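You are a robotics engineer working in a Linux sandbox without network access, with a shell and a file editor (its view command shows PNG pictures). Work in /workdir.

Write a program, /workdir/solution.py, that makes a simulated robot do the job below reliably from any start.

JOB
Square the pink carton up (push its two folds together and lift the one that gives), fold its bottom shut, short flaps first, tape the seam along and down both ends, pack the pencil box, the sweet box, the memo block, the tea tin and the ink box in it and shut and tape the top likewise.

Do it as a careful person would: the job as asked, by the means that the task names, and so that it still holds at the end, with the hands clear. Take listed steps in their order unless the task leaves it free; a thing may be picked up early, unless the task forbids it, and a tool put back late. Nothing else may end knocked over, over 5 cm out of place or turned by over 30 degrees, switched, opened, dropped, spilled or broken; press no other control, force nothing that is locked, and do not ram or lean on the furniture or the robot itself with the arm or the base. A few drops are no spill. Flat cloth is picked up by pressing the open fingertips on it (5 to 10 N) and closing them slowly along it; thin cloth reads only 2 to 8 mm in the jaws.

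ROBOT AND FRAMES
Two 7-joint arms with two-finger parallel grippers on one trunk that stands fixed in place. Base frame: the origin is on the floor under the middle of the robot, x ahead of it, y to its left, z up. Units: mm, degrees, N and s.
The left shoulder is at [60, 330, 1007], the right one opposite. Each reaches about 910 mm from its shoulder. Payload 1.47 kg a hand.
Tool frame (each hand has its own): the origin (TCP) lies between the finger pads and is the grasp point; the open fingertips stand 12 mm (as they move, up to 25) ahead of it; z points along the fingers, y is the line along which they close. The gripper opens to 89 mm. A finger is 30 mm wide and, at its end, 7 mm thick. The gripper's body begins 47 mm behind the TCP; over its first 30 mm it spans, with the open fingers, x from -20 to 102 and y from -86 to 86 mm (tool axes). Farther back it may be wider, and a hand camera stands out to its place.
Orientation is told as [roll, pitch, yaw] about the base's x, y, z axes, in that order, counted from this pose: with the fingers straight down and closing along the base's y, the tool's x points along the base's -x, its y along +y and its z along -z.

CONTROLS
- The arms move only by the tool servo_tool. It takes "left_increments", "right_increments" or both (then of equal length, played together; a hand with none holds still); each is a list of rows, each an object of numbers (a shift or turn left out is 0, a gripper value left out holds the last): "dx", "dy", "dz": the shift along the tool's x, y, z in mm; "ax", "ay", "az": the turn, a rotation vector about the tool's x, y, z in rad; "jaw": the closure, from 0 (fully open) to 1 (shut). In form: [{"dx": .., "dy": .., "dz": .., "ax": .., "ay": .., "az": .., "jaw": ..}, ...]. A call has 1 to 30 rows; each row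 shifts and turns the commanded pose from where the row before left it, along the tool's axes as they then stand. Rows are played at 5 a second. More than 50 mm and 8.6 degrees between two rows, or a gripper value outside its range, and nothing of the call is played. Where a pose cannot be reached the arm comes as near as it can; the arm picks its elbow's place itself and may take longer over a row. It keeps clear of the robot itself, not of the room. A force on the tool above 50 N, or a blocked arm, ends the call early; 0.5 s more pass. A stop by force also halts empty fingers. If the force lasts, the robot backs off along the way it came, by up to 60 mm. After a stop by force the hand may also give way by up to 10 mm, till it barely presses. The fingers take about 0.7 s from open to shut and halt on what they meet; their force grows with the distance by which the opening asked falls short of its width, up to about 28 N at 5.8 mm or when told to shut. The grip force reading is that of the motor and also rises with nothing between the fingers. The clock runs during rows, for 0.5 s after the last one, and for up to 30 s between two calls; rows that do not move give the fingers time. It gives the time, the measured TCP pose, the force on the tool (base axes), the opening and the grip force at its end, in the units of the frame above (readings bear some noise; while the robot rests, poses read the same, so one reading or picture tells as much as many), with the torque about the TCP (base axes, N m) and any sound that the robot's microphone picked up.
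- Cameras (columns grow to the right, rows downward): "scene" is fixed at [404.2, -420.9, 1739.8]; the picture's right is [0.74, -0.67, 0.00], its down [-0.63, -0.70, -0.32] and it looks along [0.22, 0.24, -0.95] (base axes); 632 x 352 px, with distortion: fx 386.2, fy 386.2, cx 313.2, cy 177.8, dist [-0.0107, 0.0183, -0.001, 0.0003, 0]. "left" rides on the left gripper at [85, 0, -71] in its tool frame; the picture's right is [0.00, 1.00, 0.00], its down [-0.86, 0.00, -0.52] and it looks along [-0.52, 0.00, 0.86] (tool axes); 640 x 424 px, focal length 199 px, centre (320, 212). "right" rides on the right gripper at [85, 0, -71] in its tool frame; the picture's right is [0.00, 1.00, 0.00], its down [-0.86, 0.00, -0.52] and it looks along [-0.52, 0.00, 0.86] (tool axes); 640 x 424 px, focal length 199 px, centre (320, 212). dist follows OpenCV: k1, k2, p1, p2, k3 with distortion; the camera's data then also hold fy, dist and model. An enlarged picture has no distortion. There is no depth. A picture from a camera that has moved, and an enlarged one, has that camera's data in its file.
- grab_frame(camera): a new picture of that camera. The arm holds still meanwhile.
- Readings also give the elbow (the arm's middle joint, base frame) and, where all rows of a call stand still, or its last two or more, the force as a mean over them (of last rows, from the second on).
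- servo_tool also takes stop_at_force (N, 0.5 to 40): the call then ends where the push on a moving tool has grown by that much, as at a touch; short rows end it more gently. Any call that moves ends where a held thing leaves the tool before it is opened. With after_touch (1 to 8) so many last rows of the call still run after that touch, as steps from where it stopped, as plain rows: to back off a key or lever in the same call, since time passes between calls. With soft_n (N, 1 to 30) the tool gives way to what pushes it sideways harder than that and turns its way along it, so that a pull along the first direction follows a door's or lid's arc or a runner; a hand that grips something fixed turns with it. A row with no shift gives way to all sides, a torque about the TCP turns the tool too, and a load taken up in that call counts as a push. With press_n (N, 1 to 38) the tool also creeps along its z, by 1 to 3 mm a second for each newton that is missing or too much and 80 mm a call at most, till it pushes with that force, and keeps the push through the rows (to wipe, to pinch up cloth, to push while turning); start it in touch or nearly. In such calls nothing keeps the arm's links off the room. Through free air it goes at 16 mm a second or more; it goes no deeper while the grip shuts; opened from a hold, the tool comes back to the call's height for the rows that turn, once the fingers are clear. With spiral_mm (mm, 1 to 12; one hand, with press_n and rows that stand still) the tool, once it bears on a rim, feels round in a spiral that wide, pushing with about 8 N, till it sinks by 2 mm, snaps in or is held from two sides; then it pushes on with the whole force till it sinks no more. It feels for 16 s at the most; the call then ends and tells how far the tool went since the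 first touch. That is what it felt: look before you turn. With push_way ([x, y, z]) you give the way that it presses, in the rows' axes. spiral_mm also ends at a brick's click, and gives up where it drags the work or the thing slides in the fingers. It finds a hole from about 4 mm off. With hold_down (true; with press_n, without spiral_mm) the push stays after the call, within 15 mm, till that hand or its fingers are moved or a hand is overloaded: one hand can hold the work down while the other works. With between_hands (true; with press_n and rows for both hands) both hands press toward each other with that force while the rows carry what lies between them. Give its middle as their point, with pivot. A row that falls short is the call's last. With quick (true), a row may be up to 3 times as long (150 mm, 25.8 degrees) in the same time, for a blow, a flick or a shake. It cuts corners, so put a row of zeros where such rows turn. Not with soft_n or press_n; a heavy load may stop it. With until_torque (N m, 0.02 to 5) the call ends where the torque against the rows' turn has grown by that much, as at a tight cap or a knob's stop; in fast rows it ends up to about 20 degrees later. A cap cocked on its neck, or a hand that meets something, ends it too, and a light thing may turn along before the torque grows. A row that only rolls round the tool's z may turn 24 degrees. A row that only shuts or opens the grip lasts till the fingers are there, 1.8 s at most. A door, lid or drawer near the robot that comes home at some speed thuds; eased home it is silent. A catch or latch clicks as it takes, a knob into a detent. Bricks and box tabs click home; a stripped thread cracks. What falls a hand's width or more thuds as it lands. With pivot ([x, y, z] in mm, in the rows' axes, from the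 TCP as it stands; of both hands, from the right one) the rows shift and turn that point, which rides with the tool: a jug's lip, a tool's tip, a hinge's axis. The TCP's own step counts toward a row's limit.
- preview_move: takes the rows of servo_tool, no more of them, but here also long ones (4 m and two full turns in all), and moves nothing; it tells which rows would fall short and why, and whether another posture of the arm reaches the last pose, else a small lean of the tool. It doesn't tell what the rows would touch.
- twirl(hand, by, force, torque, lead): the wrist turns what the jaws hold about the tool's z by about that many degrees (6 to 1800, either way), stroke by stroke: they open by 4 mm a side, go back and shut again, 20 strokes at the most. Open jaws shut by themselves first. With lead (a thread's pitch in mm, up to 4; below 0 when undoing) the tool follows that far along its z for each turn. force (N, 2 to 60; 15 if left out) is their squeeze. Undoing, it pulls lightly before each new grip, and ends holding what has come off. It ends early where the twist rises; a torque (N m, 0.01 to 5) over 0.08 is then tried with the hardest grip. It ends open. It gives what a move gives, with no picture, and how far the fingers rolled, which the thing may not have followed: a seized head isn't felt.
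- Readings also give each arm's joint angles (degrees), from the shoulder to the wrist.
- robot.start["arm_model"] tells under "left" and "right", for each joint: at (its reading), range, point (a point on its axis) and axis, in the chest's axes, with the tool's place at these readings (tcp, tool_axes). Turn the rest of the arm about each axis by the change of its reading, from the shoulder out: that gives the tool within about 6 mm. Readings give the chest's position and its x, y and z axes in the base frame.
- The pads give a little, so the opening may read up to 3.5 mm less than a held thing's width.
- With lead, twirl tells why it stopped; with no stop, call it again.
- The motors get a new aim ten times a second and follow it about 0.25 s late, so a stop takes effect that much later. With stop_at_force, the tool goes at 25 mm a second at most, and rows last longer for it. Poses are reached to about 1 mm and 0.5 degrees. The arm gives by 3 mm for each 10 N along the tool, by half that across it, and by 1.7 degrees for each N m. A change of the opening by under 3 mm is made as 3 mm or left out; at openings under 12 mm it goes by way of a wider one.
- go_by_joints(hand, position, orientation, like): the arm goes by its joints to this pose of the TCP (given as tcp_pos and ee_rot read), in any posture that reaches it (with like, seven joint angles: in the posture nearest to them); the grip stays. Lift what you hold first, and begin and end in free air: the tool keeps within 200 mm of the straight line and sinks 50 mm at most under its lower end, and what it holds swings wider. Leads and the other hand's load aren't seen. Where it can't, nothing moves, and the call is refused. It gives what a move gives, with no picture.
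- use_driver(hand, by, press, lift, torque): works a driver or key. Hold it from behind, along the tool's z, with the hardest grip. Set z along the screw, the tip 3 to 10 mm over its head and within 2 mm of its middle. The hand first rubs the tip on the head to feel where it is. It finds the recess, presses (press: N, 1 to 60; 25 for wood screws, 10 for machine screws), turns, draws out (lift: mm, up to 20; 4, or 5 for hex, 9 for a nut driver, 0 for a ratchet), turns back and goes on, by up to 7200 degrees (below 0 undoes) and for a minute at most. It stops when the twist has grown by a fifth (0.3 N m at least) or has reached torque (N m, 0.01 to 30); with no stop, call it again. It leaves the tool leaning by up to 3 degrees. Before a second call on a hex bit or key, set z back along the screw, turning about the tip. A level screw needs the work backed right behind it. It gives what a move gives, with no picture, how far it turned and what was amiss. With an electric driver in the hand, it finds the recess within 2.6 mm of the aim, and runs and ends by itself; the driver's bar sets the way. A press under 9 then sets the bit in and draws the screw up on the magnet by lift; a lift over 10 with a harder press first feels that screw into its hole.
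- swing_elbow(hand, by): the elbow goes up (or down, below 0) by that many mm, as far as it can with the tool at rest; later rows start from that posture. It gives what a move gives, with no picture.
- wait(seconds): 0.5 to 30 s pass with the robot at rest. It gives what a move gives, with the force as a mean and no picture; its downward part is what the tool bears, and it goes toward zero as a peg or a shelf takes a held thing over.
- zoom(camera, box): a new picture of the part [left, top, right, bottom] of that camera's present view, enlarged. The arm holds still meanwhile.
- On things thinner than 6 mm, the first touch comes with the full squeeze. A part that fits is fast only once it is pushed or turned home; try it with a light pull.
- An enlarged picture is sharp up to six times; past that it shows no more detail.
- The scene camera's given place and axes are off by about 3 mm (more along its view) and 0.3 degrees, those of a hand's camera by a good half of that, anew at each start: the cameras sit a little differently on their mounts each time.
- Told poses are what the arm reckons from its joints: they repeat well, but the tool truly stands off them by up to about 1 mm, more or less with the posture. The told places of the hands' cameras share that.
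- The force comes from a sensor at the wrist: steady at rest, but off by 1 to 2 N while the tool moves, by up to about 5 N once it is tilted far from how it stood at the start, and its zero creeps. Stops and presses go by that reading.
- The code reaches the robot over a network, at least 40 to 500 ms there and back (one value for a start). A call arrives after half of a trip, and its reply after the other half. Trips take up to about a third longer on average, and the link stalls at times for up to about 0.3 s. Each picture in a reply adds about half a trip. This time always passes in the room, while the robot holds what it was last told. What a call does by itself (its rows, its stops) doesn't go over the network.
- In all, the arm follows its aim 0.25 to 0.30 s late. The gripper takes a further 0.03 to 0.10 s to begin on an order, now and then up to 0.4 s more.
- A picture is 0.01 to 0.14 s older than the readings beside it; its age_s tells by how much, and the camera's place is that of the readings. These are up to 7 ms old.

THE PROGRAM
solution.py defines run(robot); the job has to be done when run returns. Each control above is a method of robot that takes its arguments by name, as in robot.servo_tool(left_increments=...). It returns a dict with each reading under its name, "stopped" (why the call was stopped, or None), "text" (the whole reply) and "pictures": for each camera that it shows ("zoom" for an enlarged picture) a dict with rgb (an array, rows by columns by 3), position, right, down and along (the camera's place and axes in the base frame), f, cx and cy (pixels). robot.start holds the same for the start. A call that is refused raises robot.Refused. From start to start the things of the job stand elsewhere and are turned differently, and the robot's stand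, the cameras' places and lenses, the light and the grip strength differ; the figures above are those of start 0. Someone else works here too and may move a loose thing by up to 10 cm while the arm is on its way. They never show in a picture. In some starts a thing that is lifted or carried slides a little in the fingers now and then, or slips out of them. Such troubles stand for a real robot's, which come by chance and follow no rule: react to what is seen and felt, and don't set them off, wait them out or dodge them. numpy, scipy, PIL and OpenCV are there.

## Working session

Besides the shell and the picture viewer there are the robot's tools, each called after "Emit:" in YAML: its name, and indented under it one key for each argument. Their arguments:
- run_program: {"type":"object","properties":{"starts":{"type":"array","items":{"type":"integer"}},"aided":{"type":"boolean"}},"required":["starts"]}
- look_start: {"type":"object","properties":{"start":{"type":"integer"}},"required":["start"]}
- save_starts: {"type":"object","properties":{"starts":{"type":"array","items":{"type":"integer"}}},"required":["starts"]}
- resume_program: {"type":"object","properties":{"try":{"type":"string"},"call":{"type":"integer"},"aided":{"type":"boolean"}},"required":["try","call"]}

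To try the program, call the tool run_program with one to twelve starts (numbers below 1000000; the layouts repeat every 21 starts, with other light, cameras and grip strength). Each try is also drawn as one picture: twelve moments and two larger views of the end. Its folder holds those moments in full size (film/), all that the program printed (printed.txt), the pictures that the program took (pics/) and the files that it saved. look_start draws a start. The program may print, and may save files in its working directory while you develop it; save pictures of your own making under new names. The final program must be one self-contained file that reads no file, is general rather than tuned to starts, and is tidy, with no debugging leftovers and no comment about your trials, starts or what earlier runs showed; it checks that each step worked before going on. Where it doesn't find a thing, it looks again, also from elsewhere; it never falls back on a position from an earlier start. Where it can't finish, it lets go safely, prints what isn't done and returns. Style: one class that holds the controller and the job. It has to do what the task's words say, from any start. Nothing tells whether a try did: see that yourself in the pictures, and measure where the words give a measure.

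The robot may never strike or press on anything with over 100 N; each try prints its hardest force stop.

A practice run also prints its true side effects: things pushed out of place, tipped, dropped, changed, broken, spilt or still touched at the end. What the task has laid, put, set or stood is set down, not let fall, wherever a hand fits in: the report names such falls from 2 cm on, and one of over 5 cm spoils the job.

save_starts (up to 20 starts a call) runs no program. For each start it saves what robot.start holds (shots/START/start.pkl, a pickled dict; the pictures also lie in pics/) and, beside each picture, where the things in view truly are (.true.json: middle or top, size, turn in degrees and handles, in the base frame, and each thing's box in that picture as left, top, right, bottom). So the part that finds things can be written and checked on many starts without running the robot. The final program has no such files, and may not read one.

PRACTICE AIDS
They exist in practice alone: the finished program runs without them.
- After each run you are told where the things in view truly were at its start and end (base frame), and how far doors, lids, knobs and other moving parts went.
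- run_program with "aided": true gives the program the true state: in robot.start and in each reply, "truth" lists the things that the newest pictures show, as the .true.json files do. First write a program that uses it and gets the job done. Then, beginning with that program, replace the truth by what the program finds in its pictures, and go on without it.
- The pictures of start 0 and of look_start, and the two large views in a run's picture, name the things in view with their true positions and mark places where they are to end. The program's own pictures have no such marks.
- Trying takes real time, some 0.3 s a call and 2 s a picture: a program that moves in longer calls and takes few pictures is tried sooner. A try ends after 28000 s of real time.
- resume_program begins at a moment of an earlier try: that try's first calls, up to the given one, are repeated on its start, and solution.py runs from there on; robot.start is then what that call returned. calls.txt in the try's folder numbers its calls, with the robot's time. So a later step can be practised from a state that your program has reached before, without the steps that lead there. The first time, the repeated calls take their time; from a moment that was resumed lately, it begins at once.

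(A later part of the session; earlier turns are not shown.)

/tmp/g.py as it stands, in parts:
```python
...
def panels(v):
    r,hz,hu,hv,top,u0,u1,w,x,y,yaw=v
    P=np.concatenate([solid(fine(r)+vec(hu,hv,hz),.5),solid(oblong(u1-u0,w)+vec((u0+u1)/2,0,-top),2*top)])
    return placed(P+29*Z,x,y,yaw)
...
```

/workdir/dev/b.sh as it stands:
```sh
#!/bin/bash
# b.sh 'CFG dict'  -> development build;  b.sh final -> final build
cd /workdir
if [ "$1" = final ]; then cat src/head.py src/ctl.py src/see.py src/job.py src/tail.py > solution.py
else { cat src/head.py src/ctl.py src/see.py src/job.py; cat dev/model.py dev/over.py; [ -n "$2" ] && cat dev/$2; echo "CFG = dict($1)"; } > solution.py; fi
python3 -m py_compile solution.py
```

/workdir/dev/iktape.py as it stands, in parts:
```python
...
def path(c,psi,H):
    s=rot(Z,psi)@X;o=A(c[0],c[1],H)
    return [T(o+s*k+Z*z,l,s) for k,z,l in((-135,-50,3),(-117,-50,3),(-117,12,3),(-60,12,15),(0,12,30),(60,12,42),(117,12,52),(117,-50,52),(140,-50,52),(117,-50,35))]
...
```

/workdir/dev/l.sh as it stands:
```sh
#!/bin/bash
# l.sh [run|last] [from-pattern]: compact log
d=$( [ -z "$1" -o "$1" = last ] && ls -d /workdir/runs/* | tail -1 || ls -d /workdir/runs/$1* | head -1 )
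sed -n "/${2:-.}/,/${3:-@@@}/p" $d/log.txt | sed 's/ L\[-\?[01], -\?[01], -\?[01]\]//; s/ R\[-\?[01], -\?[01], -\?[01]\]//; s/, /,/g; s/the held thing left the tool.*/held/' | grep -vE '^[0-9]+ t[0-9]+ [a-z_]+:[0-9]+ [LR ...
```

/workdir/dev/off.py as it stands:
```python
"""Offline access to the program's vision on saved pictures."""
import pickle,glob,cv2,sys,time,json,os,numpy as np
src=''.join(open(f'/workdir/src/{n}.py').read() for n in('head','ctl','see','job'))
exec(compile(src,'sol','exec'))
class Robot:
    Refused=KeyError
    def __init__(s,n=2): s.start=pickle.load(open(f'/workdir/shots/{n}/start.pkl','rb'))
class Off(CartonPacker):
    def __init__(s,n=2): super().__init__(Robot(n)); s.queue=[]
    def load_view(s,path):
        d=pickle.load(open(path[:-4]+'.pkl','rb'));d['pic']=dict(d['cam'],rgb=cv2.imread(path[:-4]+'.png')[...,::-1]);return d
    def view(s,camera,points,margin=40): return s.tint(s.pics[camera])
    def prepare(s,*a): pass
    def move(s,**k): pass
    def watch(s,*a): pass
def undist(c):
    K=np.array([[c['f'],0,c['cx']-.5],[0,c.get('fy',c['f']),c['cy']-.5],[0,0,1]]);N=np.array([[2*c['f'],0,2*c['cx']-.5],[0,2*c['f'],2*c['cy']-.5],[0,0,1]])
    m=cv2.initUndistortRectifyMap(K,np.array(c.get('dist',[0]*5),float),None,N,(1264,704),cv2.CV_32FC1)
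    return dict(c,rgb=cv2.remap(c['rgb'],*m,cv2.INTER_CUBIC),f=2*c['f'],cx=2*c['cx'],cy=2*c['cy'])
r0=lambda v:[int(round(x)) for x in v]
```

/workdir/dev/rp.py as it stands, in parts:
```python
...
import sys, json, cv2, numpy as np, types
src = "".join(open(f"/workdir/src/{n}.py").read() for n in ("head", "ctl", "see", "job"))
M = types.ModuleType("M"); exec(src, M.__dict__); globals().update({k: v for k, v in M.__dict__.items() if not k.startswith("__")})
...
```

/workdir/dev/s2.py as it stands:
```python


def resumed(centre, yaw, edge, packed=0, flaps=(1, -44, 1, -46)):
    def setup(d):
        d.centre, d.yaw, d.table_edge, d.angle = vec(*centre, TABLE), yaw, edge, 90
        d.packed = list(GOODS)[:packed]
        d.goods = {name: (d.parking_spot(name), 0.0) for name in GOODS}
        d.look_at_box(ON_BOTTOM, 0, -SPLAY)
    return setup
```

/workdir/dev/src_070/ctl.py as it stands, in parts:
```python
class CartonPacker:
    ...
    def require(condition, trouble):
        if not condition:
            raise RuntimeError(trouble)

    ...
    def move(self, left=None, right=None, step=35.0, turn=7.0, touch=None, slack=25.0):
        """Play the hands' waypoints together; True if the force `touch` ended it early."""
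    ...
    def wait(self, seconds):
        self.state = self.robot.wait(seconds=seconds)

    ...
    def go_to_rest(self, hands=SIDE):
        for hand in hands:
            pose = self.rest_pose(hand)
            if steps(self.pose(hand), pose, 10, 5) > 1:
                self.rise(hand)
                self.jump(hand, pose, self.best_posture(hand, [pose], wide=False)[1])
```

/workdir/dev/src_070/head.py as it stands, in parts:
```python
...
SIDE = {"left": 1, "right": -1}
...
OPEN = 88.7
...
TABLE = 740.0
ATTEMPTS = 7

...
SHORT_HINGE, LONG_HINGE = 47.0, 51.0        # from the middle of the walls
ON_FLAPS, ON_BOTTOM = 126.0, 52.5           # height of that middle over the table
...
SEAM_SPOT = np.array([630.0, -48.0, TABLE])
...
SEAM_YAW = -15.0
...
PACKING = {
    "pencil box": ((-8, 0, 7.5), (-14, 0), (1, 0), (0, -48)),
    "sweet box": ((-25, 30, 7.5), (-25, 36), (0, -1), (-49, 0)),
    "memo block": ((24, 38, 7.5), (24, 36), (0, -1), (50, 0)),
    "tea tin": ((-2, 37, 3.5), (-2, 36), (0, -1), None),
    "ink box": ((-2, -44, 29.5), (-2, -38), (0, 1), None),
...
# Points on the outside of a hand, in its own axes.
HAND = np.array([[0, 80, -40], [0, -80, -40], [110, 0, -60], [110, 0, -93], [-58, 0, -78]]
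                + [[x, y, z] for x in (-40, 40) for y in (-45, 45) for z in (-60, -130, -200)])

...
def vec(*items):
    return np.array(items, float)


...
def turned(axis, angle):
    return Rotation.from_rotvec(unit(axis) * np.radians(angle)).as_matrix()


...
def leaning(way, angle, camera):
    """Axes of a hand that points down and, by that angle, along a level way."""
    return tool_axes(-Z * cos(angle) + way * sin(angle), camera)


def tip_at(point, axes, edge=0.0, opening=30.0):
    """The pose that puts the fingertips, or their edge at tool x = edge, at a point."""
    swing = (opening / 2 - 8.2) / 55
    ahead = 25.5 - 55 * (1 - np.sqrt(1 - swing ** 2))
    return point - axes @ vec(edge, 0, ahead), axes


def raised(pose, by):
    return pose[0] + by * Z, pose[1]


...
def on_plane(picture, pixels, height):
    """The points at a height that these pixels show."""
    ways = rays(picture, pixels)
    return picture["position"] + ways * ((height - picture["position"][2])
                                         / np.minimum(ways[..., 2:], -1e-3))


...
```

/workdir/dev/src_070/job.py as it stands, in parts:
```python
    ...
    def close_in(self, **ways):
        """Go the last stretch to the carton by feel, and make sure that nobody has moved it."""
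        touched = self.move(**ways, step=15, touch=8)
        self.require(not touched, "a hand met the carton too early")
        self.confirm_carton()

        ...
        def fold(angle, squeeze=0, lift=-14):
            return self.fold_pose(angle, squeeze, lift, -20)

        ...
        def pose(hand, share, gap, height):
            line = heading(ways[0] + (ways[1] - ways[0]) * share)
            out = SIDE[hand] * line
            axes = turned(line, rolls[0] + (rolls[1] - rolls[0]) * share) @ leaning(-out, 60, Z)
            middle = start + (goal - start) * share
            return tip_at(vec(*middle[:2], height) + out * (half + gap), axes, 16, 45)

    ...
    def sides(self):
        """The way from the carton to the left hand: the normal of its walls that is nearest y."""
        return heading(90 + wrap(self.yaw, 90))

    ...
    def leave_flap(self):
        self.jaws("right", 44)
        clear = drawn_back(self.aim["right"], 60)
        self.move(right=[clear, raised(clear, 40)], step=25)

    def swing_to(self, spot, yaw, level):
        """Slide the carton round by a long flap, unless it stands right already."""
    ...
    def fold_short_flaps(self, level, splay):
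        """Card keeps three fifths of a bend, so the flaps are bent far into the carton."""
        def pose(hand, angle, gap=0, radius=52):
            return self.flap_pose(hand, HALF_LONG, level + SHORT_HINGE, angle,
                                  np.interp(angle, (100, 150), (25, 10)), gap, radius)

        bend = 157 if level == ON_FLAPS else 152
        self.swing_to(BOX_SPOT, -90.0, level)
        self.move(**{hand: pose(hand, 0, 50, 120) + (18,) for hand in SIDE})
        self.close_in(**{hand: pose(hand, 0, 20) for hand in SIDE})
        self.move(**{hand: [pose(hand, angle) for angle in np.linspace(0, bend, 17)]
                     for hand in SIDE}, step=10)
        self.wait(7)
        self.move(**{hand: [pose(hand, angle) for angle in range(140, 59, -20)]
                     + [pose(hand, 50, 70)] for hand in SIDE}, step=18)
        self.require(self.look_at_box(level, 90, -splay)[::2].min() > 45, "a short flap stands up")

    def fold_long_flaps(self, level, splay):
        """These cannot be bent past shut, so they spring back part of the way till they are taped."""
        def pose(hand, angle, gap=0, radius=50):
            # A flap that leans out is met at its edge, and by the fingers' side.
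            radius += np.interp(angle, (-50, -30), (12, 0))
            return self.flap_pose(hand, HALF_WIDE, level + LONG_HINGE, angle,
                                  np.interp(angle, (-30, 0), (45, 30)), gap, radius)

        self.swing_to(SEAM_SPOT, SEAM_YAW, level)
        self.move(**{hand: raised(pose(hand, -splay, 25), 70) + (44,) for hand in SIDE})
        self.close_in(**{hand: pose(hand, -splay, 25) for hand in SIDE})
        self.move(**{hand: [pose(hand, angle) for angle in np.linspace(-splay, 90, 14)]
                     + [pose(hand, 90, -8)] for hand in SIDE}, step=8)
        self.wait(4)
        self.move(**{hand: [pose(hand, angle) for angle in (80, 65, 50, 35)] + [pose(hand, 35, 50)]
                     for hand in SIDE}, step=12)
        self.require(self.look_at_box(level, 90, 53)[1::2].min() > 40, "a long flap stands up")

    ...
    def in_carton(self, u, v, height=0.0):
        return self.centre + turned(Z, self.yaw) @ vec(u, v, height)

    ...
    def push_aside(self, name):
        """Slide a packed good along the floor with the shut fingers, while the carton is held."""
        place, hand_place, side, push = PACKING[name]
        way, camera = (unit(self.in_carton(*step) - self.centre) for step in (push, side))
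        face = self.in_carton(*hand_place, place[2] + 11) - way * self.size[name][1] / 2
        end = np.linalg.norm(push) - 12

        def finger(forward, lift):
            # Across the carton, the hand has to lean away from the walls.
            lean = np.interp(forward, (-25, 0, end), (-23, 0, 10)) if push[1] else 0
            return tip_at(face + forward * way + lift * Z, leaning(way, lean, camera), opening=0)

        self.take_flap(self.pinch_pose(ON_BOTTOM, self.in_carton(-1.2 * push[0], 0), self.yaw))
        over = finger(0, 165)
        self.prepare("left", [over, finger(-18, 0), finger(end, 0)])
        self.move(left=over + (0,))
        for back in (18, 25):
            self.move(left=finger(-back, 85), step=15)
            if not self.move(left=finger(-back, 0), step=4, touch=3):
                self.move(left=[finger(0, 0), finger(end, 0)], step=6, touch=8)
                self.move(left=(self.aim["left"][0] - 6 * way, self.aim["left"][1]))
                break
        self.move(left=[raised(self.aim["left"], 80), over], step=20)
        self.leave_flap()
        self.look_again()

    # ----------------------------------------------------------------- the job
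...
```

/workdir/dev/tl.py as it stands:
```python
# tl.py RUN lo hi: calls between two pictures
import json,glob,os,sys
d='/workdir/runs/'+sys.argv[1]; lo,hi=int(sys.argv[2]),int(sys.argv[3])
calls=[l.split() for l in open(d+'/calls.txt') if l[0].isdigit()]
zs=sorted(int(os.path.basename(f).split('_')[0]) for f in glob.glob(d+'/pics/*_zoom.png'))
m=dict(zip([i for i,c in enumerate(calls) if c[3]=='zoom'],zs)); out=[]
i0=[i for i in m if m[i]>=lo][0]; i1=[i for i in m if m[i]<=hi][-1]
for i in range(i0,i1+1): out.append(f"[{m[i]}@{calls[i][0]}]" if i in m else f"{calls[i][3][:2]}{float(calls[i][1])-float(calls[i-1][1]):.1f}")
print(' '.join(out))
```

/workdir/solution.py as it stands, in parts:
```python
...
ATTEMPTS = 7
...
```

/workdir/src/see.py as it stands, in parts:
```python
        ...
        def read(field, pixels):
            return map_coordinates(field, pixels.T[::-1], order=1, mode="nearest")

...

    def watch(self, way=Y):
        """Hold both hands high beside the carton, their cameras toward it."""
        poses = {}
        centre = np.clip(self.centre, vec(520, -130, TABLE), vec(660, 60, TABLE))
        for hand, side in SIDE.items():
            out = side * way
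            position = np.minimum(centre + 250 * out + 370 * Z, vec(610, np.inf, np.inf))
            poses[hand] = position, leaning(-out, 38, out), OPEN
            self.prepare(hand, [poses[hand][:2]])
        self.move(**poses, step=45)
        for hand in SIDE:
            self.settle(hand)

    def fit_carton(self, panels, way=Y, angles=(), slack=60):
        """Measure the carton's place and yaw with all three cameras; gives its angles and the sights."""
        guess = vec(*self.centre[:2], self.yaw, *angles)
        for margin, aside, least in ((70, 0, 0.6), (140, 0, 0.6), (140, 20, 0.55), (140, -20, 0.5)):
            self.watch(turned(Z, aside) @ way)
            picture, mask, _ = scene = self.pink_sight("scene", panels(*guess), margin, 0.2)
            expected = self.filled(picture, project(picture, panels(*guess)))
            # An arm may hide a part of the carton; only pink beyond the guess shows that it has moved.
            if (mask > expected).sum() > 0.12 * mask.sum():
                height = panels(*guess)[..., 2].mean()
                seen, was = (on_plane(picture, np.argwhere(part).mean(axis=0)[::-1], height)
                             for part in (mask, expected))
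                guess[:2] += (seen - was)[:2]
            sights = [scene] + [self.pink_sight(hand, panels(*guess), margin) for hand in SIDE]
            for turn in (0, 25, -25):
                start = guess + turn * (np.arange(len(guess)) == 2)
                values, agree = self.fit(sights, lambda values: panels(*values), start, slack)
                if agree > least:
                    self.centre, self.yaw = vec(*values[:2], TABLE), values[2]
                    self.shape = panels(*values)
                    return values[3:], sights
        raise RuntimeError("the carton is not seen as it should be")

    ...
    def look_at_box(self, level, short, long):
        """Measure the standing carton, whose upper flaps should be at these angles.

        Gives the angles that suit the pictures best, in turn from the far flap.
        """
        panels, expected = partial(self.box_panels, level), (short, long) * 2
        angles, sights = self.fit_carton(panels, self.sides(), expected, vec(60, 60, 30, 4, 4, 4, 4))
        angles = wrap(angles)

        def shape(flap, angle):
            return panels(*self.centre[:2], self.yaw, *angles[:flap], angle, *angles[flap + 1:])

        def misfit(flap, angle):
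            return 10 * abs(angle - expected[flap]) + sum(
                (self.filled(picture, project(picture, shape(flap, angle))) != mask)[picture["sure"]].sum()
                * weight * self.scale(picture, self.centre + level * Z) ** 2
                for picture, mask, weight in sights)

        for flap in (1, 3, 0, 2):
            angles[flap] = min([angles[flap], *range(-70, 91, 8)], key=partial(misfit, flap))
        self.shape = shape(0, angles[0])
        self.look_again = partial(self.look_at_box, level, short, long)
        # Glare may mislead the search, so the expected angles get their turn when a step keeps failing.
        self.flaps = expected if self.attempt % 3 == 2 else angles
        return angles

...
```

```bash
cd /workdir && python3 - <<'E'
def sub(f,a,b):
    s=open(f).read(); assert s.count(a)==1,(f,a,s.count(a)); open(f,'w').write(s.replace(a,b))
J,S,H='src/job.py','src/see.py','src/head.py'
sub(H,"ATTEMPTS = 7","ATTEMPTS = 10")
sub(H,"""HAND = np.array([[0, 80, -40], [0, -80, -40], [110, 0, -60], [110, 0, -93], [-58, 0, -78]]
""","""HAND = np.array([[0, 45, 13], [0, -45, 13], [0, 80, -40], [0, -80, -40]]
                + [[110, 0, -60], [110, 0, -93], [-58, 0, -78]]
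""")
sub(S,'''    def watch(self, way=Y):
        """Hold both hands high beside the carton, their cameras toward it."""''','''    def watch(self, way=Y, height=370):
        """Hold both hands high beside the carton, their cameras toward it."""''')
sub(S,"centre + 250 * out + 370 * Z","centre + 250 * out + height * Z")
sub(S,"leaning(-out, 38, out), OPEN","leaning(-out, 75 - height / 10, out), OPEN")
sub(S,"def fit_carton(self, panels, way=Y, angles=(), slack=60):","def fit_carton(self, panels, way=Y, angles=(), slack=60, height=370):")
sub(S,"self.watch(turned(Z, aside) @ way)","self.watch(turned(Z, aside) @ way, height)")
sub(S,"""                height = panels(*guess)[..., 2].mean()
                seen, was = (on_plane(picture, np.argwhere(part).mean(axis=0)[::-1], height)""","""                middle = panels(*guess)[..., 2].mean()
                seen, was = (on_plane(picture, np.argwhere(part).mean(axis=0)[::-1], middle)""")
sub(S,"""        angles, sights = self.fit_carton(panels, self.sides(), expected, vec(60, 60, 30, 4, 4, 4, 4))
""","""        # From high up, flaps that lean out have the same outline as upright ones.
        angles, sights = self.fit_carton(panels, self.sides(), expected, vec(60, 60, 30, 4, 4, 4, 4),
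                                         290 if long < 0 else 370)
""")
sub(S,"return 10 * abs(angle - expected[flap])","return 20 * abs(angle - expected[flap])")
sub(J,"""                     for hand in SIDE}, step=10)
        self.wait(7)
        self.move(**{hand: [pose(hand, angle) for angle in range(140, 59, -20)]
                     + [pose(hand, 50, 70)] for hand in SIDE}, step=18)
""","""                     for hand in SIDE}, step=10, touch=20)
        self.wait(7)
        self.move(**{hand: [pose(hand, angle) for angle in range(120, 59, -20)]
                     + [pose(hand, 50, 70)] for hand in SIDE}, step=18)
""")
sub(J,"""        self.swing_to(SEAM_SPOT, SEAM_YAW, level)
        self.move(**{hand: raised(pose(hand, -splay, 25), 70) + (44,) for hand in SIDE})
        self.close_in(**{hand: pose(hand, -splay, 25) for hand in SIDE})
        self.move(**{hand: [pose(hand, angle) for angle in np.linspace(-splay, 90, 14)]
                     + [pose(hand, 90, -8)] for hand in SIDE}, step=8)
        self.wait(4)
""","""        def fold(*hands):
            self.move(**{hand: raised(pose(hand, -splay, 25), 70) + (44,) for hand in hands})
            self.close_in(**{hand: pose(hand, -splay, 25) for hand in hands})
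            jammed = self.move(**{hand: [pose(hand, angle) for angle in np.linspace(-splay, 60, 11)]
                                  for hand in hands}, step=8, touch=18)
            self.require(not jammed, "a long flap jams on a short one")
            self.move(**{hand: [pose(hand, 75), pose(hand, 90), pose(hand, 90, -8)] for hand in hands}, step=8)

        self.swing_to(SEAM_SPOT, SEAM_YAW, level)
        if level == ON_BOTTOM and self.attempt % 2:
            # Goods may have kept a short flap from being bent far enough to stay down by itself.
            axes = leaning(-self.sides(), 20, self.sides())
            hold = tip_at(self.in_carton(0, 30, level + SHORT_HINGE), axes, -16, OPEN)
            self.move(left=raised(hold, 110))
            self.move(left=raised(hold, -15), step=8, touch=8)
            fold("right")
            self.move(left=raised(hold, 130))
            fold("left")
        else:
            fold(*SIDE)
        self.wait(4)
""")
sub(J,"""        for back in (18, 25):
            self.move(left=finger(-back, 85), step=15)
            if not self.move(left=finger(-back, 0), step=4, touch=3):
                self.move(left=[finger(0, 0), finger(end, 0)], step=6, touch=8)
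                self.move(left=(self.aim["left"][0] - 6 * way, self.aim["left"][1]))
                break
        self.move(left=[raised(self.aim["left"], 80), over], step=20)
        self.leave_flap()
        self.look_again()
""","""        for back in (18, 25, 32):
            self.move(left=[(vec(*self.aim["left"][0][:2], over[0][2] - 80), self.aim["left"][1]),
                            finger(-back, 85)][-1:], step=15)
            if not self.move(left=finger(-back, 0), step=4, touch=3):
                self.move(left=[finger(0, 0), finger(end, 0)], step=6, touch=8)
                self.move(left=(self.aim["left"][0] - 6 * way, self.aim["left"][1]))
                break
        arrived = np.linalg.norm(self.aim["left"][0] - finger(end, 0)[0]) < 18
        self.move(left=[raised(self.aim["left"], 80), over], step=20)
        self.leave_flap()
        self.look_again()
        # The next goods can be stacked on one that will not move.
        self.require(arrived or self.attempt > 2, f"the {name} did not slide all the way")
""")
sub(J,"""            self.move(left=[(vec(*self.aim["left"][0][:2], over[0][2] - 80), self.aim["left"][1]),
                            finger(-back, 85)][-1:], step=15)
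""","""            self.move(left=finger(-back, 85), step=15)
""")
sub(J,"for back in (18, 25, 32):","for back in (18, 25):")
E
sed -n 60,200p dev/over.py | grep -n "watch\|fit_carton\|def work\|def run\|CFG" | cut -c1-200; cd dev && python3 t_moved.py 1 12 2>&1 | tail -5; sed -n 1,12p t_moved.py
```

```text
19:        while fr.f_code.co_name in ("pink_sight", "fit_carton", "<listcomp>"): fr = fr.f_back
70:        if not CFG.get("from", 0) <= i <= CFG.get("to", 99): return True
99:def run(robot):
102:        if "setup" in CFG: CFG["setup"](d)
104:        d.watch(d.sides()); d.snap("end", at=d.centre + 90 * Z)
ok 250 sweet box [533, 109] 2 slidel[16, 58] 0s
ok 345 tea tin [806, 238] 2 park[715, 215]t15 1s
exec(open('/workdir/dev/off.py').read())
class Done(Exception): pass
class M(Off):
    def swing_to(s,*a): pass
    def go_to_rest(s,*a): pass
    def survey_goods(s): pass
    def drag(s,hand,start,goal,opening):
        c,y=s.goods[s.cur]; s.goods[s.cur]=(c+goal[0]-start[0],y); s.ev.append(f"slide{hand[0]}{r0((goal[0]-start[0])[:2])}")
    def pick(s,name,grasp,after):
        if len(after(grasp))==3: raise Done
        s.grasp=grasp
    def stand_at(s,spot): s.goods[s.cur]=spot,0.; s.ev.append(f"park{r0(spot[:2])}t{s.grasp.tilt}")
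```

```bash
cd /workdir && python3 dev/tl.py 070_start1015 436 461; sed -n 12,40p dev/t_moved.py; sed -n 125,175p dev/over.py | cut -c1-220; cd dev; python3 t_moved.py 2 150 2>&1 | cut -d' ' -f1 | sort | uniq -c
```

```text
[440@388] se3.0 se2.6 se2.0 se4.9 [445@393] se2.4 se6.8 se1.7 se1.2 se4.5 se1.1 se3.2 go5.2 se2.2 [456@403] se2.0 se2.6 se2.0 se4.2 [461@408]
    def stand_at(s,spot): s.goods[s.cur]=spot,0.; s.ev.append(f"park{r0(spot[:2])}t{s.grasp.tilt}")
rng=np.random.default_rng(int(sys.argv[1]))
for k in range(int(sys.argv[2])):
    s=M(2); s.angle=90; s.centre=PACKING_SPOT; s.yaw=0; s.table_edge=rng.choice([250,310,345,395,445,495]); s.ev=[]
    names=list(GOODS); i=rng.integers(5); s.packed=names[:i]; s.cur=name=names[i]
    s.goods={n:(s.parking_spot(n),0.) for n in GOODS}
    while True:
        c=s.goods[name][0]+rng.uniform(30,100)*heading(rng.uniform(0,360)); y=rng.uniform(-30,30)
        if s.room_for(name,c,y,False)>3 and c[1]<s.table_edge-25 and c[0]>520: break
    s.goods[name]=c,y; t=time.time(); res='FAIL'
    for s.attempt in range(4):
        try: s.pack(name)
        except Done: res='ok'; break
        except RuntimeError as e: s.ev.append(str(e))
    if s.ev or res!='ok': print(res,s.table_edge,name,r0(c[:2]),round(y),*s.ev,f"{time.time()-t:.0f}s",flush=True)
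            T = s.truth; log("    in:", *[f"{n[:3]}{r0((T[n]['centre'] - s.centre) @ turned(Z, s.yaw))}{wrap(T[n]['yaw'] - s.yaw, 180):.0f}" + f"tilt{T[n]['tilt']:.0f}" * (T[n]["tilt"] > 3) for n in s.packed if n in T])
        return got
    def persist(s, name, step):
        i = [n for n, _ in s.steps_of_job()].index(name)
        if not CFG.get("from", 0) <= i <= CFG.get("to", 99): return True
        log(f"== STAGE {i} {name} after call {s.robot.n} centre {r0(s.centre[:2])} yaw {s.yaw:.0f}")
        def logged():
            try: step()
            except Exception:
                log("  at", *[f"{f.name}:{f.lineno}" for f in traceback.extract_tb(sys.exc_info()[2])[1:-1]])
                if s.attempt < 3: s.snap("fail", at=s.centre + 90 * Z)
                raise
        return super().persist(name, logged)
    def gun_seen(s, p):
        got = super().gun_seen(p); t = s.truth.get("blue tape gun")
        log("  >", s.tag, got and (r0(got[0][:2]), round(got[1]), got[2]), got and t and f"e{r0(got[0][:2] - t['handles'][0][:2])}{got[1] - t['yaw']:.1f}"); return got
    def sight_grip(s):
        got = super().sight_grip(); t = s.truth.get("blue tape gun"); o = ""
        if t:
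            p, R = s.pose("right"); G = R @ leaning(X, GUN_SLANT, X).T; g = vec(40, 0, 4)
            o = f"true handle {r0(G.T @ (t['handles'][0] - p) + g)} centre {r0(G.T @ (t['centre'] - p) + g - vec(94, 17.5, 0))}"
        log("  >", s.tag, None if got is None else np.round(got, 1), o); return got
    def press_roller(s, point, lean, normal, push, learn=True):
        f = super().press_roller(point, lean, normal, push, learn); a = heading(s.yaw)
        log(f"     k{-(point - s.centre) @ a:.0f} z{point[2]:.0f} lean{lean:.0f} f{f:.1f} drift {-s.drift @ a:.1f} {s.drift[2]:.1f} w{s.opening('right'):.1f}"); return f
    def tape_runs(s, *a):
        got = super().tape_runs(*a); log("  >", s.tag, "tape", got); return got

_print = print
def print(*a, **k):
    if "file" not in k: _print("  !!", *a, file=LOG)
    _print(*a, **k)

def run(robot):
    d = Checked(robot)
    try:
        if "setup" in CFG: CFG["setup"](d)
        d.work()
        d.watch(d.sides()); d.snap("end", at=d.centre + 90 * Z)
        log("== END")
    except Exception as e:
        log(traceback.format_exc()[-900:]); print("CRASHED", repr(e))
     54 ok
```

```bash
cd /workdir && cat dev/s2.py > dev/s7.py && cat >> dev/s7.py <<'E'
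def askew(u, *a):
    def setup(d):
        PACKING["ink box"] = ((u, -44, 29.5), (u, -38), (0, 1), None)
        d.go_to_rest(); resumed(*a)(d)
    return setup
E
dev/b.sh '**{"from":18}, call=402, setup=askew(-22,(598,-30),0,310,4)' s7.py
```

```text
(no output)
```

Emit:
resume_program:
  try: "070_start1015"
  call: 402
  aided: true

```text
start 1015: the program ran to its end; ended at 1504 s after 286 calls; force stops 0; side effects: none; picture: runs/071_start1015/film.png
truly, at the start (base frame, mm): pink carton middle [667.0, -148.0, 742.0], turned -88.0 degrees; pencil box middle [769.0, 140.0, 751.0], turned -76.0 degrees; pink carton inside top [622.0, -149.0, 818.0], turned -88.0 degrees; sweet box middle [584.0, 42.0, 753.0], turned 152.0 degrees; memo block middle [712.0, 270.0, 755.0], turned -30.0 degrees; tea tin middle [596.0, 161.0, 759.0], turned -148.0 degrees; ink box middle [684.0, 148.0, 760.0], turned -116.0 degrees; pink carton left bottom flap middle [581.0, -120.0, 748.0], turned to 0.0 degrees (shut 90.0, open 0.0); pink carton front bottom flap middle [578.0, -151.0, 742.0], turned to 0.0 degrees (shut 90.0, open 0.0); pink carton back bottom flap middle [582.0, -301.0, 751.0], turned to 0.0 degrees (shut 90.0, open 0.0); pink carton left wall middle [666.0, -118.0, 748.0], turned to 2.0 degrees (shut 90.0, open 0.0); pink carton back wall middle [671.0, -298.0, 751.0], turned to 178.0 degrees (shut 90.0, open 0.0); pink carton left top flap middle [751.0, -115.0, 748.0], turned to 0.0 degrees (shut 90.0, open 0.0); pink carton front top flap middle [755.0, -145.0, 742.0], turned to 0.0 degrees (shut 90.0, open 0.0)
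truly, at the end (base frame, mm): pink carton middle [615.0, -119.0, 792.0], turned 166.0 degrees; pink carton back top flap middle [644.0, -7.0, 843.0], turned to 90.3 degrees (shut 90.0, open 0.0); pink carton front top flap middle [624.0, -82.0, 843.0], turned to 90.2 degrees (shut 90.0, open 0.0); pink carton right top flap middle [568.0, -28.0, 839.0], turned to 90.0 degrees (shut 90.0, open 0.0); pink carton back wall middle [654.0, 30.0, 792.0], turned to 89.8 degrees (shut 90.0, open 0.0); pink carton left top flap middle [701.0, -61.0, 839.0], turned to 90.0 degrees (shut 90.0, open 0.0); pink carton right wall middle [531.0, -18.0, 792.0], turned to 90.2 degrees (shut 90.0, open 0.0); pink carton left wall middle [738.0, -71.0, 792.0], turned to 90.2 degrees (shut 90.0, open 0.0); blue tape gun middle [677.0, -522.0, 769.0], turned 2.0 degrees
truly, parts that move: pink carton left bottom flap turns from 90 (shut) to 0 (open) degrees: 0 at the start, 0 to 142.3 on the way, 89.7 at the end; pink carton front bottom flap turns from 90 (shut) to 0 (open) degrees: 0 at the start, 0 to 90.4 on the way, 90 at the end; pink carton back bottom flap turns from 90 (shut) to 0 (open) degrees: 0 at the start, 0 to 90.4 on the way, 90 at the end; pink carton left wall turns from 90 (shut) to 0 (open) degrees: 2 at the start, 2 to 135 on the way, 90.2 at the end; pink carton back wall turns from 90 (shut) to 0 (open) degrees: 178 at the start, 45 to 178 on the way, 89.8 at the end; pink carton left top flap turns from 90 (shut) to 0 (open) degrees: 0 at the start, 0 to 126.4 on the way, 90 at the end; pink carton front top flap turns from 90 (shut) to 0 (open) degrees: 0 at the start, -74.2 to 90.3 on the way, 90.2 at the end; pink carton back top flap turns from 90 (shut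) to 0 (open) degrees: 0 at the start, -76 to 90.3 on the way, 90.3 at the end
Attempt 1 to pack the ink box failed: the ink box is not seen
Attempt 1 to fold the top's long flaps failed: a long flap jams on a short one
Attempt 2 to fold the top's long flaps failed: a hand met the carton too early
Attempt 3 to fold the top's long flaps failed: the flap was missed
```

```bash
cd /workdir && dev/l.sh 071 "STAGE 18" "STAGE 21" | cut -c1-140 | head -70; ls runs/071_start1015 | grep -v pkl | tr '\n' ' ' | cut -c1-900
```

```text
== STAGE 18 pack the ink box after call 411 centre [600,-39] yaw -1
  > v004_sight_good_l ink[560,180]0 e[-1,-141]0 MISSED
  at pack:1864 pick:1172
  > 05fail front[598,-114,792] yaw180 tilt90 in[598,-38,748] tube91 B[l90 r90 f90 b90] T[l0 r0 f-42 b-43] 
  !! Attempt 1 to pack the ink box failed: the ink box is not seen
  > v008_look_at_box_r [600,-39] -1 [1,-44,0,-42] e[2,-2]-0.6 B[l90 r90 f90 b90] T[l0 r0 f-42 b-43]  q0.98
    in: pen[-4,-42,18]6 swe[-74,25,20]-81 mem[76,38,22]-89 tea[-2,38,23]40
  > v009_survey_goods_s edge 310 ink[562,319]91 e[1,-2]1
  > v010_sight_good_l ink[560,320]0 e[-1,-1]0 
440 t1001 pick:1181 L L[0,0,2] w41/89
444 t1015 lower:1186 L w41/89 STOP row 28 (left hand): 
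== STAGE 19 fold the top's short flaps after call 446 centre [600,-39] yaw -1
454 t1037 take_flap:1486 R R[0,2,3] w49/4
455 t1042 swing_to:1501 R R[0,0,3] w49/4
  > v015_look_at_box_r [610,-52] -89 [-2,-41,2,-42] e[0,-3]0.6 B[l90 r90 f90 b90] T[l0 r0 f-42 b-43]  q0.87
    in: pen[-7,-44,18]5 swe[-77,25,20]-83 mem[74,37,22]-90 tea[-4,37,23]39 ink[-24,-45,49]0
465 t1064 fold_short_flaps:1517 LR L[-1,0,3] R[0,3,2] w18/19 STOP row 26 (left hand): 
466 t1072 fold_short_flaps:1519 w L[-1,0,3] R[0,3,2] w18/19
  > v019_look_at_box_r [611,-55] -88 [90,-42,90,-42] e[0,-3]0.6 B[l90 r90 f90 b90] T[l72 r64 f-42 b-43]  q0.83
    in: pen[-7,-44,18]5 swe[-75,25,20]-83 mem[75,37,22]89 tea[-4,37,23]39 ink[-25,-45,49]-1
== STAGE 20 fold the top's long flaps after call 471 centre [611,-55] yaw -88
477 t1095 swing_to:1501 R R[0,0,-2] w88/4
481 t1102 prepare:426 R w88/44 | right OOR: row 7 (row 7: joint 1,6 at its end (1 is at the shoulder); short by 31.0 mm and 0.0 degrees)
  > v023_look_at_box_r [629,-48] -16 [90,-44,90,-40] e[1,-2]-0.8 B[l90 r90 f90 b90] T[l72 r64 f-40 b-43]  q0.93
    in: pen[-2,-43,18]6 swe[-71,26,20]-82 mem[80,40,22]90 tea[2,39,22]40 ink[-20,-44,49]1
490 t1124 fold:1535 LR L[0,2,-1] R[-2,-3,0] w44/44 STOP row 19 (left hand): 
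  at fold_long_flaps:1551 fold:1537
  > 25fail front[613,-119,792] yaw165 tilt90 in[633,-45,748] tube90 B[l90 r90 f90 b90] T[l72 r64 f5 b7] 
  !! Attempt 1 to fold the top's long flaps failed: a long flap jams on a short one
495 t1126 let_go:1193 L R[-1,-2,0] w56/44
  > v028_look_at_box_r [632,-42] -16 [90,-6,90,-6] e[-1,-2]-0.1 B[l90 r90 f90 b90] T[l72 r64 f-7 b-6]  q0.95
    in: pen[-3,-41,18]6 swe[-70,22,20]-81 mem[80,41,22]-90 tea[1,40,23]40 ink[-20,-42,49]0
510 t1154 fold_long_flaps:1546 L w89/89 STOP row 11 (left hand): 
517 t1173 fold:1533 L L[0,-2,0] w44/44
518 t1176 close_in:1303 L w44/44 STOP row 5 (left hand): 
  at fold_long_flaps:1549 fold:1534 close_in:1304
  > 30fail front[632,-44,805] yaw164 tilt95 in[652,26,754] tube90 B[l90 r90 f90 b90] T[l72 r64 f-7 b-35] 
  !! Attempt 2 to fold the top's long flaps failed: a hand met the carton too early
523 t1179 let_go:1193 L L[0,-1,2] w56/44
  > v033_look_at_box_r [662,65] -16 [90,-16,90,-7] e[-1,-3]0.2 B[l90 r90 f90 b90] T[l72 r64 f-7 b-15]  q0.94
    in: pen[-3,-40,18]6 swe[-70,-89,20]-81 mem[79,42,22]90 tea[0,41,22]40 ink[-21,-41,49]-0
539 t1212 close_in:1303 R R[0,-2,1] w88/50
  at fold_long_flaps:1540 swing_to:1500 take_flap:1486
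  > 35fail front[642,-6,793] yaw164 tilt90 in[663,68,748] tube90 B[l90 r90 f90 b90] T[l72 r64 f-7 b-15] 
  !! Attempt 3 to fold the top's long flaps failed: the flap was missed
  > v038_look_at_box_r [663,66] -17 [90,-16,90,-5] e[0,-2]-0.5 B[l90 r90 f90 b90] T[l72 r64 f-7 b-15]  q0.85
    in: pen[-2,-41,18]7 swe[-69,-90,20]-80 mem[78,42,22]-89 tea[0,41,22]41 ink[-21,-42,49]1
564 t1255 take_flap:1486 R R[1,2,1] w88/4
565 t1258 swing_to:1501 R R[0,3,3] w88/4
  > v042_look_at_box_r [630,-48] -15 [90,-14,90,-6] e[-1,-2]0.1 B[l90 r90 f90 b90] T[l72 r64 f-7 b-15]  q0.91
    in: pen[-2,-42,18]6 swe[-69,31,20]-82 mem[79,40,22]90 tea[1,40,22]40 ink[-21,-42,49]-0
573 t1275 fold_long_flaps:1546 L L[0,-1,2] w89/89 STOP row 16 (left hand): 
574 t1277 fold:1533 R L[0,-2,3] w89/44
575 t1281 close_in:1303 R L[0,-2,3] w89/44
577 t1288 fold:1535 R L[0,0,3] R[-1,-3,3] w89/44
578 t1290 fold:1538 R L[1,0,3] R[-2,-3,8] w89/44
579 t1292 fold_long_flaps:1548 L R[-3,-4,8] w88/44
580 t1294 fold:1533 L R[-2,-4,9] w44/44
581 t1298 close_in:1303 L R[-2,-4,9] w44/44
583 t1306 fold:1535 L L[1,4,2] R[-2,-3,8] w44/44
584 t1308 fold:1538 L L[1,1,4] R[-1,-3,8] w44/44
585 t1313 fold_long_flaps:1552 w L[0,0,4] R[-1,-3,8] w44/44
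  > v047_look_at_box_r [631,-45] -14 [90,51,90,54] e[-1,-2]1.0 B[l90 r90 f90 b90] T[l87 r87 f52 b50]  q0.96
    in: pen[-3,-42,18]5 swe[-69,28,20]-83 mem[80,40,22]-90 tea[1,40,22]40 ink[-21,-42,49]0
== STAGE 21 tape the top after call 590 centre [631,-45] yaw -14
05fail_l.png 05fail_r.png 05fail_z.png 25fail_l.png 25fail_r.png 25fail_z.png 30fail_l.png 30fail_r.png 30fail_z.png 35fail_l.png 35fail_r.png 35fail_z.png 61end_l.png 61end_r.png 61end_z.png calls.txt film film.png joints.txt log.txt pics printed.txt solution.py v001_look_at_box_s.png v002_look_at_box_l.png v003_look_at_box_r.png v004_sight_good_l.png v006_look_at_box_s.png v007_look_at_box_l.png v008_look_at_box_r.png v009_survey_goods_s.png v010_sight_good_l.png v011_still_there_s.png v012_still_there_s.png v013_look_at_box_s.png v014_look_at_box_l.png v015_look_at_box_r.png v016_still_there_s.png v017_look_at_box_s.png v018_look_at_box_l.png v019_look_at_box_r.png v020_still_there_s.png v021_look_at_box_s.png v022_look_at_box_l.png v023_look_at_box_r.png v024_still_there_s.png v026_look_at_box_s.png v027_look_at_box_l.png v028_look_at_box_r.png v029_still_there_s.png v031_look_at_box
```

```bash
cd /workdir && cat > dev/sub.py <<'E'
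def sub(f,a,b):
    f='/workdir/src/'+f+'.py'; s=open(f).read(); assert s.count(a)==1,(f,a,s.count(a)); open(f,'w').write(s.replace(a,b))
E
sed -n 1,22p src/ctl.py; python3 - <<'E'
import sys; sys.path.insert(0,'dev')
from sub import sub
sub('job',"""        self.move(**{hand: [pose(hand, angle) for angle in np.linspace(0, bend, 17)]
                     for hand in SIDE}, step=10, touch=20)
""","""        self.unruly = self.move(**{hand: [pose(hand, angle) for angle in np.linspace(0, bend, 17)]
                                   for hand in SIDE}, step=10, touch=18)
""")
sub('job',"""            self.require(not jammed, "a long flap jams on a short one")
""","""            self.unruly |= jammed
            self.require(not jammed, "a long flap jams on a short one")
""")
sub('job',"""        if level == ON_BOTTOM and self.attempt % 2:
            # Goods may have kept a short flap from being bent far enough to stay down by itself.
            axes = leaning(-self.sides(), 20, self.sides())
            hold = tip_at(self.in_carton(0, 30, level + SHORT_HINGE), axes, -16, OPEN)
            self.move(left=raised(hold, 110))
            self.move(left=raised(hold, -15), step=8, touch=8)
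            fold("right")
""","""        if self.unruly and level == ON_BOTTOM:
            # Goods have kept a short flap from being bent far enough to stay down by itself.
            axes = leaning(-self.sides(), 10, self.sides())
            hold = tip_at(self.in_carton(0, 25, level + SHORT_HINGE), axes, -16, OPEN)
            self.move(left=raised(hold, 110))
            self.move(left=raised(hold, -15), step=8, touch=12)
            self.require(self.pose("left")[0][2] < hold[0][2] + 3, "the short flaps do not go down")
            fold("right")
""")
E

```

```text
class CartonPacker:
    """The controller of both arms, the cameras' evaluation and the job itself."""

    def __init__(self, robot):
        self.robot = robot
        self.state = robot.start
        self.model = robot.start["arm_model"]
        self.aim = {hand: self.pose(hand) for hand in SIDE}
        self.load = {hand: None for hand in SIDE}
        self.start_pose = dict(self.aim)
        self.mount = {camera: np.zeros(6) for camera in ("scene", *SIDE)}
        self.attempt, self.troubles = 0, (RuntimeError, ValueError, robot.Refused)
        self.table_edge = np.inf
        # The goods: place and yaw, size as they lie, and the left hand's grasp.
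        self.goods, self.size, self.grasp = {}, dict(GOODS), None
        self.packed = []
        # The carton: its middle (lying, that of the front wall), yaw, and how far it is open.
        self.centre, self.yaw, self.angle = BOX_SPOT, -90.0, 0.0
        self.flaps, self.shape, self.look_again = None, None, None
        # The tape gun: where it was taken from, and how it sits in the right hand.
        self.gun_home = None
        self.grip, self.grip_error = GUN_GRIP, np.zeros(3)
```

```bash
cd /workdir && sed -i 's/self\.unruly/self.flap_blocked/' src/job.py && python3 - <<'E'
import sys; sys.path.insert(0,'dev')
from sub import sub
sub('ctl',"""        self.flaps, self.shape, self.look_again = None, None, None
""","""        self.flaps, self.shape, self.look_again = None, None, None
        self.flap_blocked = False
""")
sub('job',"""                                   for hand in SIDE}, step=10, touch=18)""","""                                         for hand in SIDE}, step=10, touch=18)""")
E
sed -n 445,448p runs/071_start1015/calls.txt; dev/b.sh '**{"from":19}, to=20, call=446, setup=askew(-22,(600,-39),0,450,5)' s7.py
```

```text
445 1016.6 s servo_tool
446 1021.4 s servo_tool
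447 1022.6 s servo_tool
448 1024.4 s go_by_joints
```

Emit:
resume_program:
  try: "071_start1015"
  call: 446
  aided: true

```text
start 1015: the program ran to its end; ended at 1181 s after 74 calls; force stops 0; side effects: none; picture: runs/072_start1015/film.png
truly, at the start (base frame, mm): pink carton middle [667.0, -148.0, 742.0], turned -88.0 degrees; pencil box middle [769.0, 140.0, 751.0], turned -76.0 degrees; pink carton inside top [622.0, -149.0, 818.0], turned -88.0 degrees; sweet box middle [584.0, 42.0, 753.0], turned 152.0 degrees; memo block middle [712.0, 270.0, 755.0], turned -30.0 degrees; tea tin middle [596.0, 161.0, 759.0], turned -148.0 degrees; ink box middle [684.0, 148.0, 760.0], turned -116.0 degrees; pink carton left bottom flap middle [581.0, -120.0, 748.0], turned to 0.0 degrees (shut 90.0, open 0.0); pink carton front bottom flap middle [578.0, -151.0, 742.0], turned to 0.0 degrees (shut 90.0, open 0.0); pink carton back bottom flap middle [582.0, -301.0, 751.0], turned to 0.0 degrees (shut 90.0, open 0.0); pink carton left wall middle [666.0, -118.0, 748.0], turned to 2.0 degrees (shut 90.0, open 0.0); pink carton back wall middle [671.0, -298.0, 751.0], turned to 178.0 degrees (shut 90.0, open 0.0); pink carton left top flap middle [751.0, -115.0, 748.0], turned to 0.0 degrees (shut 90.0, open 0.0); pink carton front top flap middle [755.0, -145.0, 742.0], turned to 0.0 degrees (shut 90.0, open 0.0)
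truly, at the end (base frame, mm): pink carton middle [608.0, -117.0, 792.0], turned 165.0 degrees; tea tin middle [640.0, -8.0, 762.0], turned -155.0 degrees; pink carton back top flap middle [642.0, 2.0, 867.0], turned to 51.0 degrees (shut 90.0, open 0.0); pink carton front top flap middle [616.0, -88.0, 867.0], turned to 51.8 degrees (shut 90.0, open 0.0); pink carton right top flap middle [563.0, -26.0, 841.0], turned to 87.6 degrees (shut 90.0, open 0.0); pink carton back wall middle [650.0, 31.0, 792.0], turned to 89.4 degrees (shut 90.0, open 0.0); pink carton left top flap middle [696.0, -61.0, 841.0], turned to 87.6 degrees (shut 90.0, open 0.0); pink carton right wall middle [526.0, -15.0, 792.0], turned to 90.6 degrees (shut 90.0, open 0.0); pink carton left wall middle [732.0, -71.0, 792.0], turned to 90.6 degrees (shut 90.0, open 0.0); pink carton back bottom flap middle [640.0, -6.0, 742.0], turned to 90.0 degrees (shut 90.0, open 0.0); blue tape gun middle [672.0, -524.0, 769.0], turned 2.0 degrees; pink carton left bottom flap middle [696.0, -61.0, 745.0], turned to 89.7 degrees (shut 90.0, open 0.0)
truly, parts that move: pink carton left bottom flap turns from 90 (shut) to 0 (open) degrees: 0 at the start, 0 to 89.8 on the way, 89.7 at the end; pink carton front bottom flap turns from 90 (shut) to 0 (open) degrees: 0 at the start, 0 to 90.1 on the way, 90 at the end; pink carton back bottom flap turns from 90 (shut) to 0 (open) degrees: 0 at the start, 0 to 90.1 on the way, 90 at the end; pink carton left wall turns from 90 (shut) to 0 (open) degrees: 2 at the start, 2 to 90.6 on the way, 90.6 at the end; pink carton back wall turns from 90 (shut) to 0 (open) degrees: 178 at the start, 89.4 to 178 on the way, 89.4 at the end; pink carton left top flap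 turns from 90 (shut) to 0 (open) degrees: 0 at the start, 0 to 125.4 on the way, 87.6 at the end; pink carton front top flap turns from 90 (shut) to 0 (open) degrees: 0 at the start, -42.5 to 91.2 on the way, 51.8 at the end; pink carton back top flap turns from 90 (shut) to 0 (open) degrees: -43.2 at the start, -43.2 to 90 on the way, 51 at the end
```

```bash
cd /workdir && dev/l.sh 072 "STAGE 19" | cut -c1-140 | head -40
```

```text
== STAGE 19 fold the top's short flaps after call 455 centre [600,-39] yaw -1
  > v007_look_at_box_r [609,-50] -89 [2,-42,0,-42] e[0,-2]0.6 B[l90 r90 f90 b90] T[l0 r0 f-42 b-43]  q0.89
    in: pen[-7,-44,18]5 swe[-76,25,20]-83 mem[73,37,22]-90 tea[-5,37,23]40 ink[-24,-45,49]0
473 t1072 fold_short_flaps:1518 LR L[-1,0,3] R[0,3,2] w18/19 STOP row 25 (left hand): 
474 t1079 fold_short_flaps:1520 w L[-1,0,2] R[0,3,2] w18/19
  > v011_look_at_box_r [610,-51] -89 [90,-41,66,-42] e[0,-2]0.3 B[l90 r90 f90 b90] T[l72 r64 f-42 b-43]  q0.84
    in: pen[-5,-44,18]5 swe[-75,24,20]-82 mem[74,37,22]90 tea[-4,37,23]40 ink[-23,-45,49]-0
== STAGE 20 fold the top's long flaps after call 479 centre [610,-51] yaw -89
485 t1103 swing_to:1502 R R[-1,0,3] w88/4
489 t1109 prepare:427 R w88/44 | right OOR: row 7 (row 7: joint 1,6 at its end (1 is at the shoulder); short by 30.0 mm and 0.0 degrees)
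  > v015_look_at_box_r [628,-47] -16 [90,-43,90,-42] e[0,-1]-0.5 B[l90 r90 f90 b90] T[l71 r64 f-42 b-43]  q0.95
    in: pen[-2,-43,18]7 swe[-72,25,20]-81 mem[80,39,22]-89 tea[1,38,22]41 ink[-21,-45,49]1
496 t1128 fold_long_flaps:1548 L L[-1,1,4] w89/89
497 t1129 fold:1534 R L[1,-1,3] w89/44
498 t1133 close_in:1304 R L[0,-1,3] w89/44
500 t1140 fold:1536 R L[1,1,3] R[-1,-4,2] w89/45
501 t1142 fold:1540 R L[0,1,4] R[0,-2,7] w89/42
502 t1145 fold_long_flaps:1551 L R[-1,-2,8] w88/45
503 t1147 fold:1534 L R[-1,-2,7] w44/45
504 t1150 close_in:1304 L R[-1,-2,8] w44/45
506 t1158 fold:1536 L L[2,4,2] R[-1,-2,8] w45/45
507 t1159 fold:1540 L L[0,4,7] R[-1,-2,7] w45/45
508 t1164 fold_long_flaps:1555 w L[0,4,7] R[-1,-2,7] w45/45
  > v020_look_at_box_r [628,-45] -15 [90,52,90,54] e[0,-2]-0.0 B[l90 r90 f90 b90] T[l88 r88 f52 b51]  q0.98
    in: pen[-2,-42,18]6 swe[-72,26,20]-82 mem[79,39,22]-90 tea[2,39,22]40 ink[-21,-43,49]0
  > 21end front[608,-117,792] yaw165 tilt90 in[628,-43,748] tube91 B[l90 r90 f90 b90] T[l88 r88 f52 b51] 
== END
```

```bash
cd /workdir && dev/b.sh final && awk 'length>110{print FILENAME": "FNR}' solution.py; rm -rf dev/src_073; cp -r src dev/src_073
grep -n "def fold_short_flaps" -A62 src/job.py
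```

```text
solution.py: 1540
414:    def fold_short_flaps(self, level, splay):
415-        """Card keeps three fifths of a bend, so the flaps are bent far into the carton."""
416-        def pose(hand, angle, gap=0, radius=52):
417-            return self.flap_pose(hand, HALF_LONG, level + SHORT_HINGE, angle,
418-                                  np.interp(angle, (100, 150), (25, 10)), gap, radius)
419-
420-        bend = 157 if level == ON_FLAPS else 152
421-        self.swing_to(BOX_SPOT, -90.0, level)
422-        self.move(**{hand: pose(hand, 0, 50, 120) + (18,) for hand in SIDE})
423-        self.close_in(**{hand: pose(hand, 0, 20) for hand in SIDE})
424-        self.flap_blocked = self.move(**{hand: [pose(hand, angle) for angle in np.linspace(0, bend, 17)]
425-                                         for hand in SIDE}, step=10, touch=18)
426-        self.wait(7)
427-        self.move(**{hand: [pose(hand, angle) for angle in range(120, 59, -20)]
428-                     + [pose(hand, 50, 70)] for hand in SIDE}, step=18)
429-        self.require(self.look_at_box(level, 90, -splay)[::2].min() > 45, "a short flap stands up")
430-
431-    def fold_long_flaps(self, level, splay):
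432-        """These cannot be bent past shut, so they spring back part of the way till they are taped."""
433-        def pose(hand, angle, gap=0, radius=50):
434-            # A flap that leans out is met at its edge, and by the fingers' side.
435-            radius += np.interp(angle, (-50, -30), (12, 0))
436-            return self.flap_pose(hand, HALF_WIDE, level + LONG_HINGE, angle,
437-                                  np.interp(angle, (-30, 0), (45, 30)), gap, radius)
438-
439-        def fold(*hands):
440-            self.move(**{hand: raised(pose(hand, -splay, 25), 70) + (44,) for hand in hands})
441-            self.close_in(**{hand: pose(hand, -splay, 25) for hand in hands})
442-            jammed = self.move(**{hand: [pose(hand, angle) for angle in np.linspace(-splay, 60, 11)]
443-                                  for hand in hands}, step=8, touch=18)
444-            self.flap_blocked |= jammed
445-            self.require(not jammed, "a long flap jams on a short one")
446-            self.move(**{hand: [pose(hand, 75), pose(hand, 90), pose(hand, 90, -8)] for hand in hands}, step=8)
447-
448-        self.swing_to(SEAM_SPOT, SEAM_YAW, level)
449-        if self.flap_blocked and level == ON_BOTTOM:
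450-            # Goods have kept a short flap from being bent far enough to stay down by itself.
451-            axes = leaning(-self.sides(), 10, self.sides())
452-            hold = tip_at(self.in_carton(0, 25, level + SHORT_HINGE), axes, -16, OPEN)
453-            self.move(left=raised(hold, 110))
454-            self.move(left=raised(hold, -15), step=8, touch=12)
455-            self.require(self.pose("left")[0][2] < hold[0][2] + 3, "the short flaps do not go down")
456-            fold("right")
457-            self.move(left=raised(hold, 130))
458-            fold("left")
459-        else:
460-            fold(*SIDE)
461-        self.wait(4)
462-        self.move(**{hand: [pose(hand, angle) for angle in (80, 65, 50, 35)] + [pose(hand, 35, 50)]
463-                     for hand in SIDE}, step=12)
464-        self.require(self.look_at_box(level, 90, 53)[1::2].min() > 40, "a long flap stands up")
465-
466-    def splay_long_flaps(self):
467-        """Bend the long top flaps outward, to make room for the hand."""
468-        def pose(hand, angle, gap=0, radius=55):
469-            return self.flap_pose(hand, HALF_WIDE, ON_BOTTOM + LONG_HINGE, angle, 20, gap, radius, -1)
470-
471-        self.swing_to(PACKING_SPOT, 0.0, ON_BOTTOM)
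472-        self.move(**{hand: [pose(hand, 0, -20, 130) + (44,), pose(hand, 0, 12, 100)] for hand in SIDE})
473-        self.close_in(**{hand: pose(hand, 0, 12) for hand in SIDE})
474-        self.move(**{hand: [pose(hand, angle) for angle in np.linspace(0, -SPLAY / 0.6, 10)]
475-                     for hand in SIDE}, step=10)
476-        self.wait(6)
```

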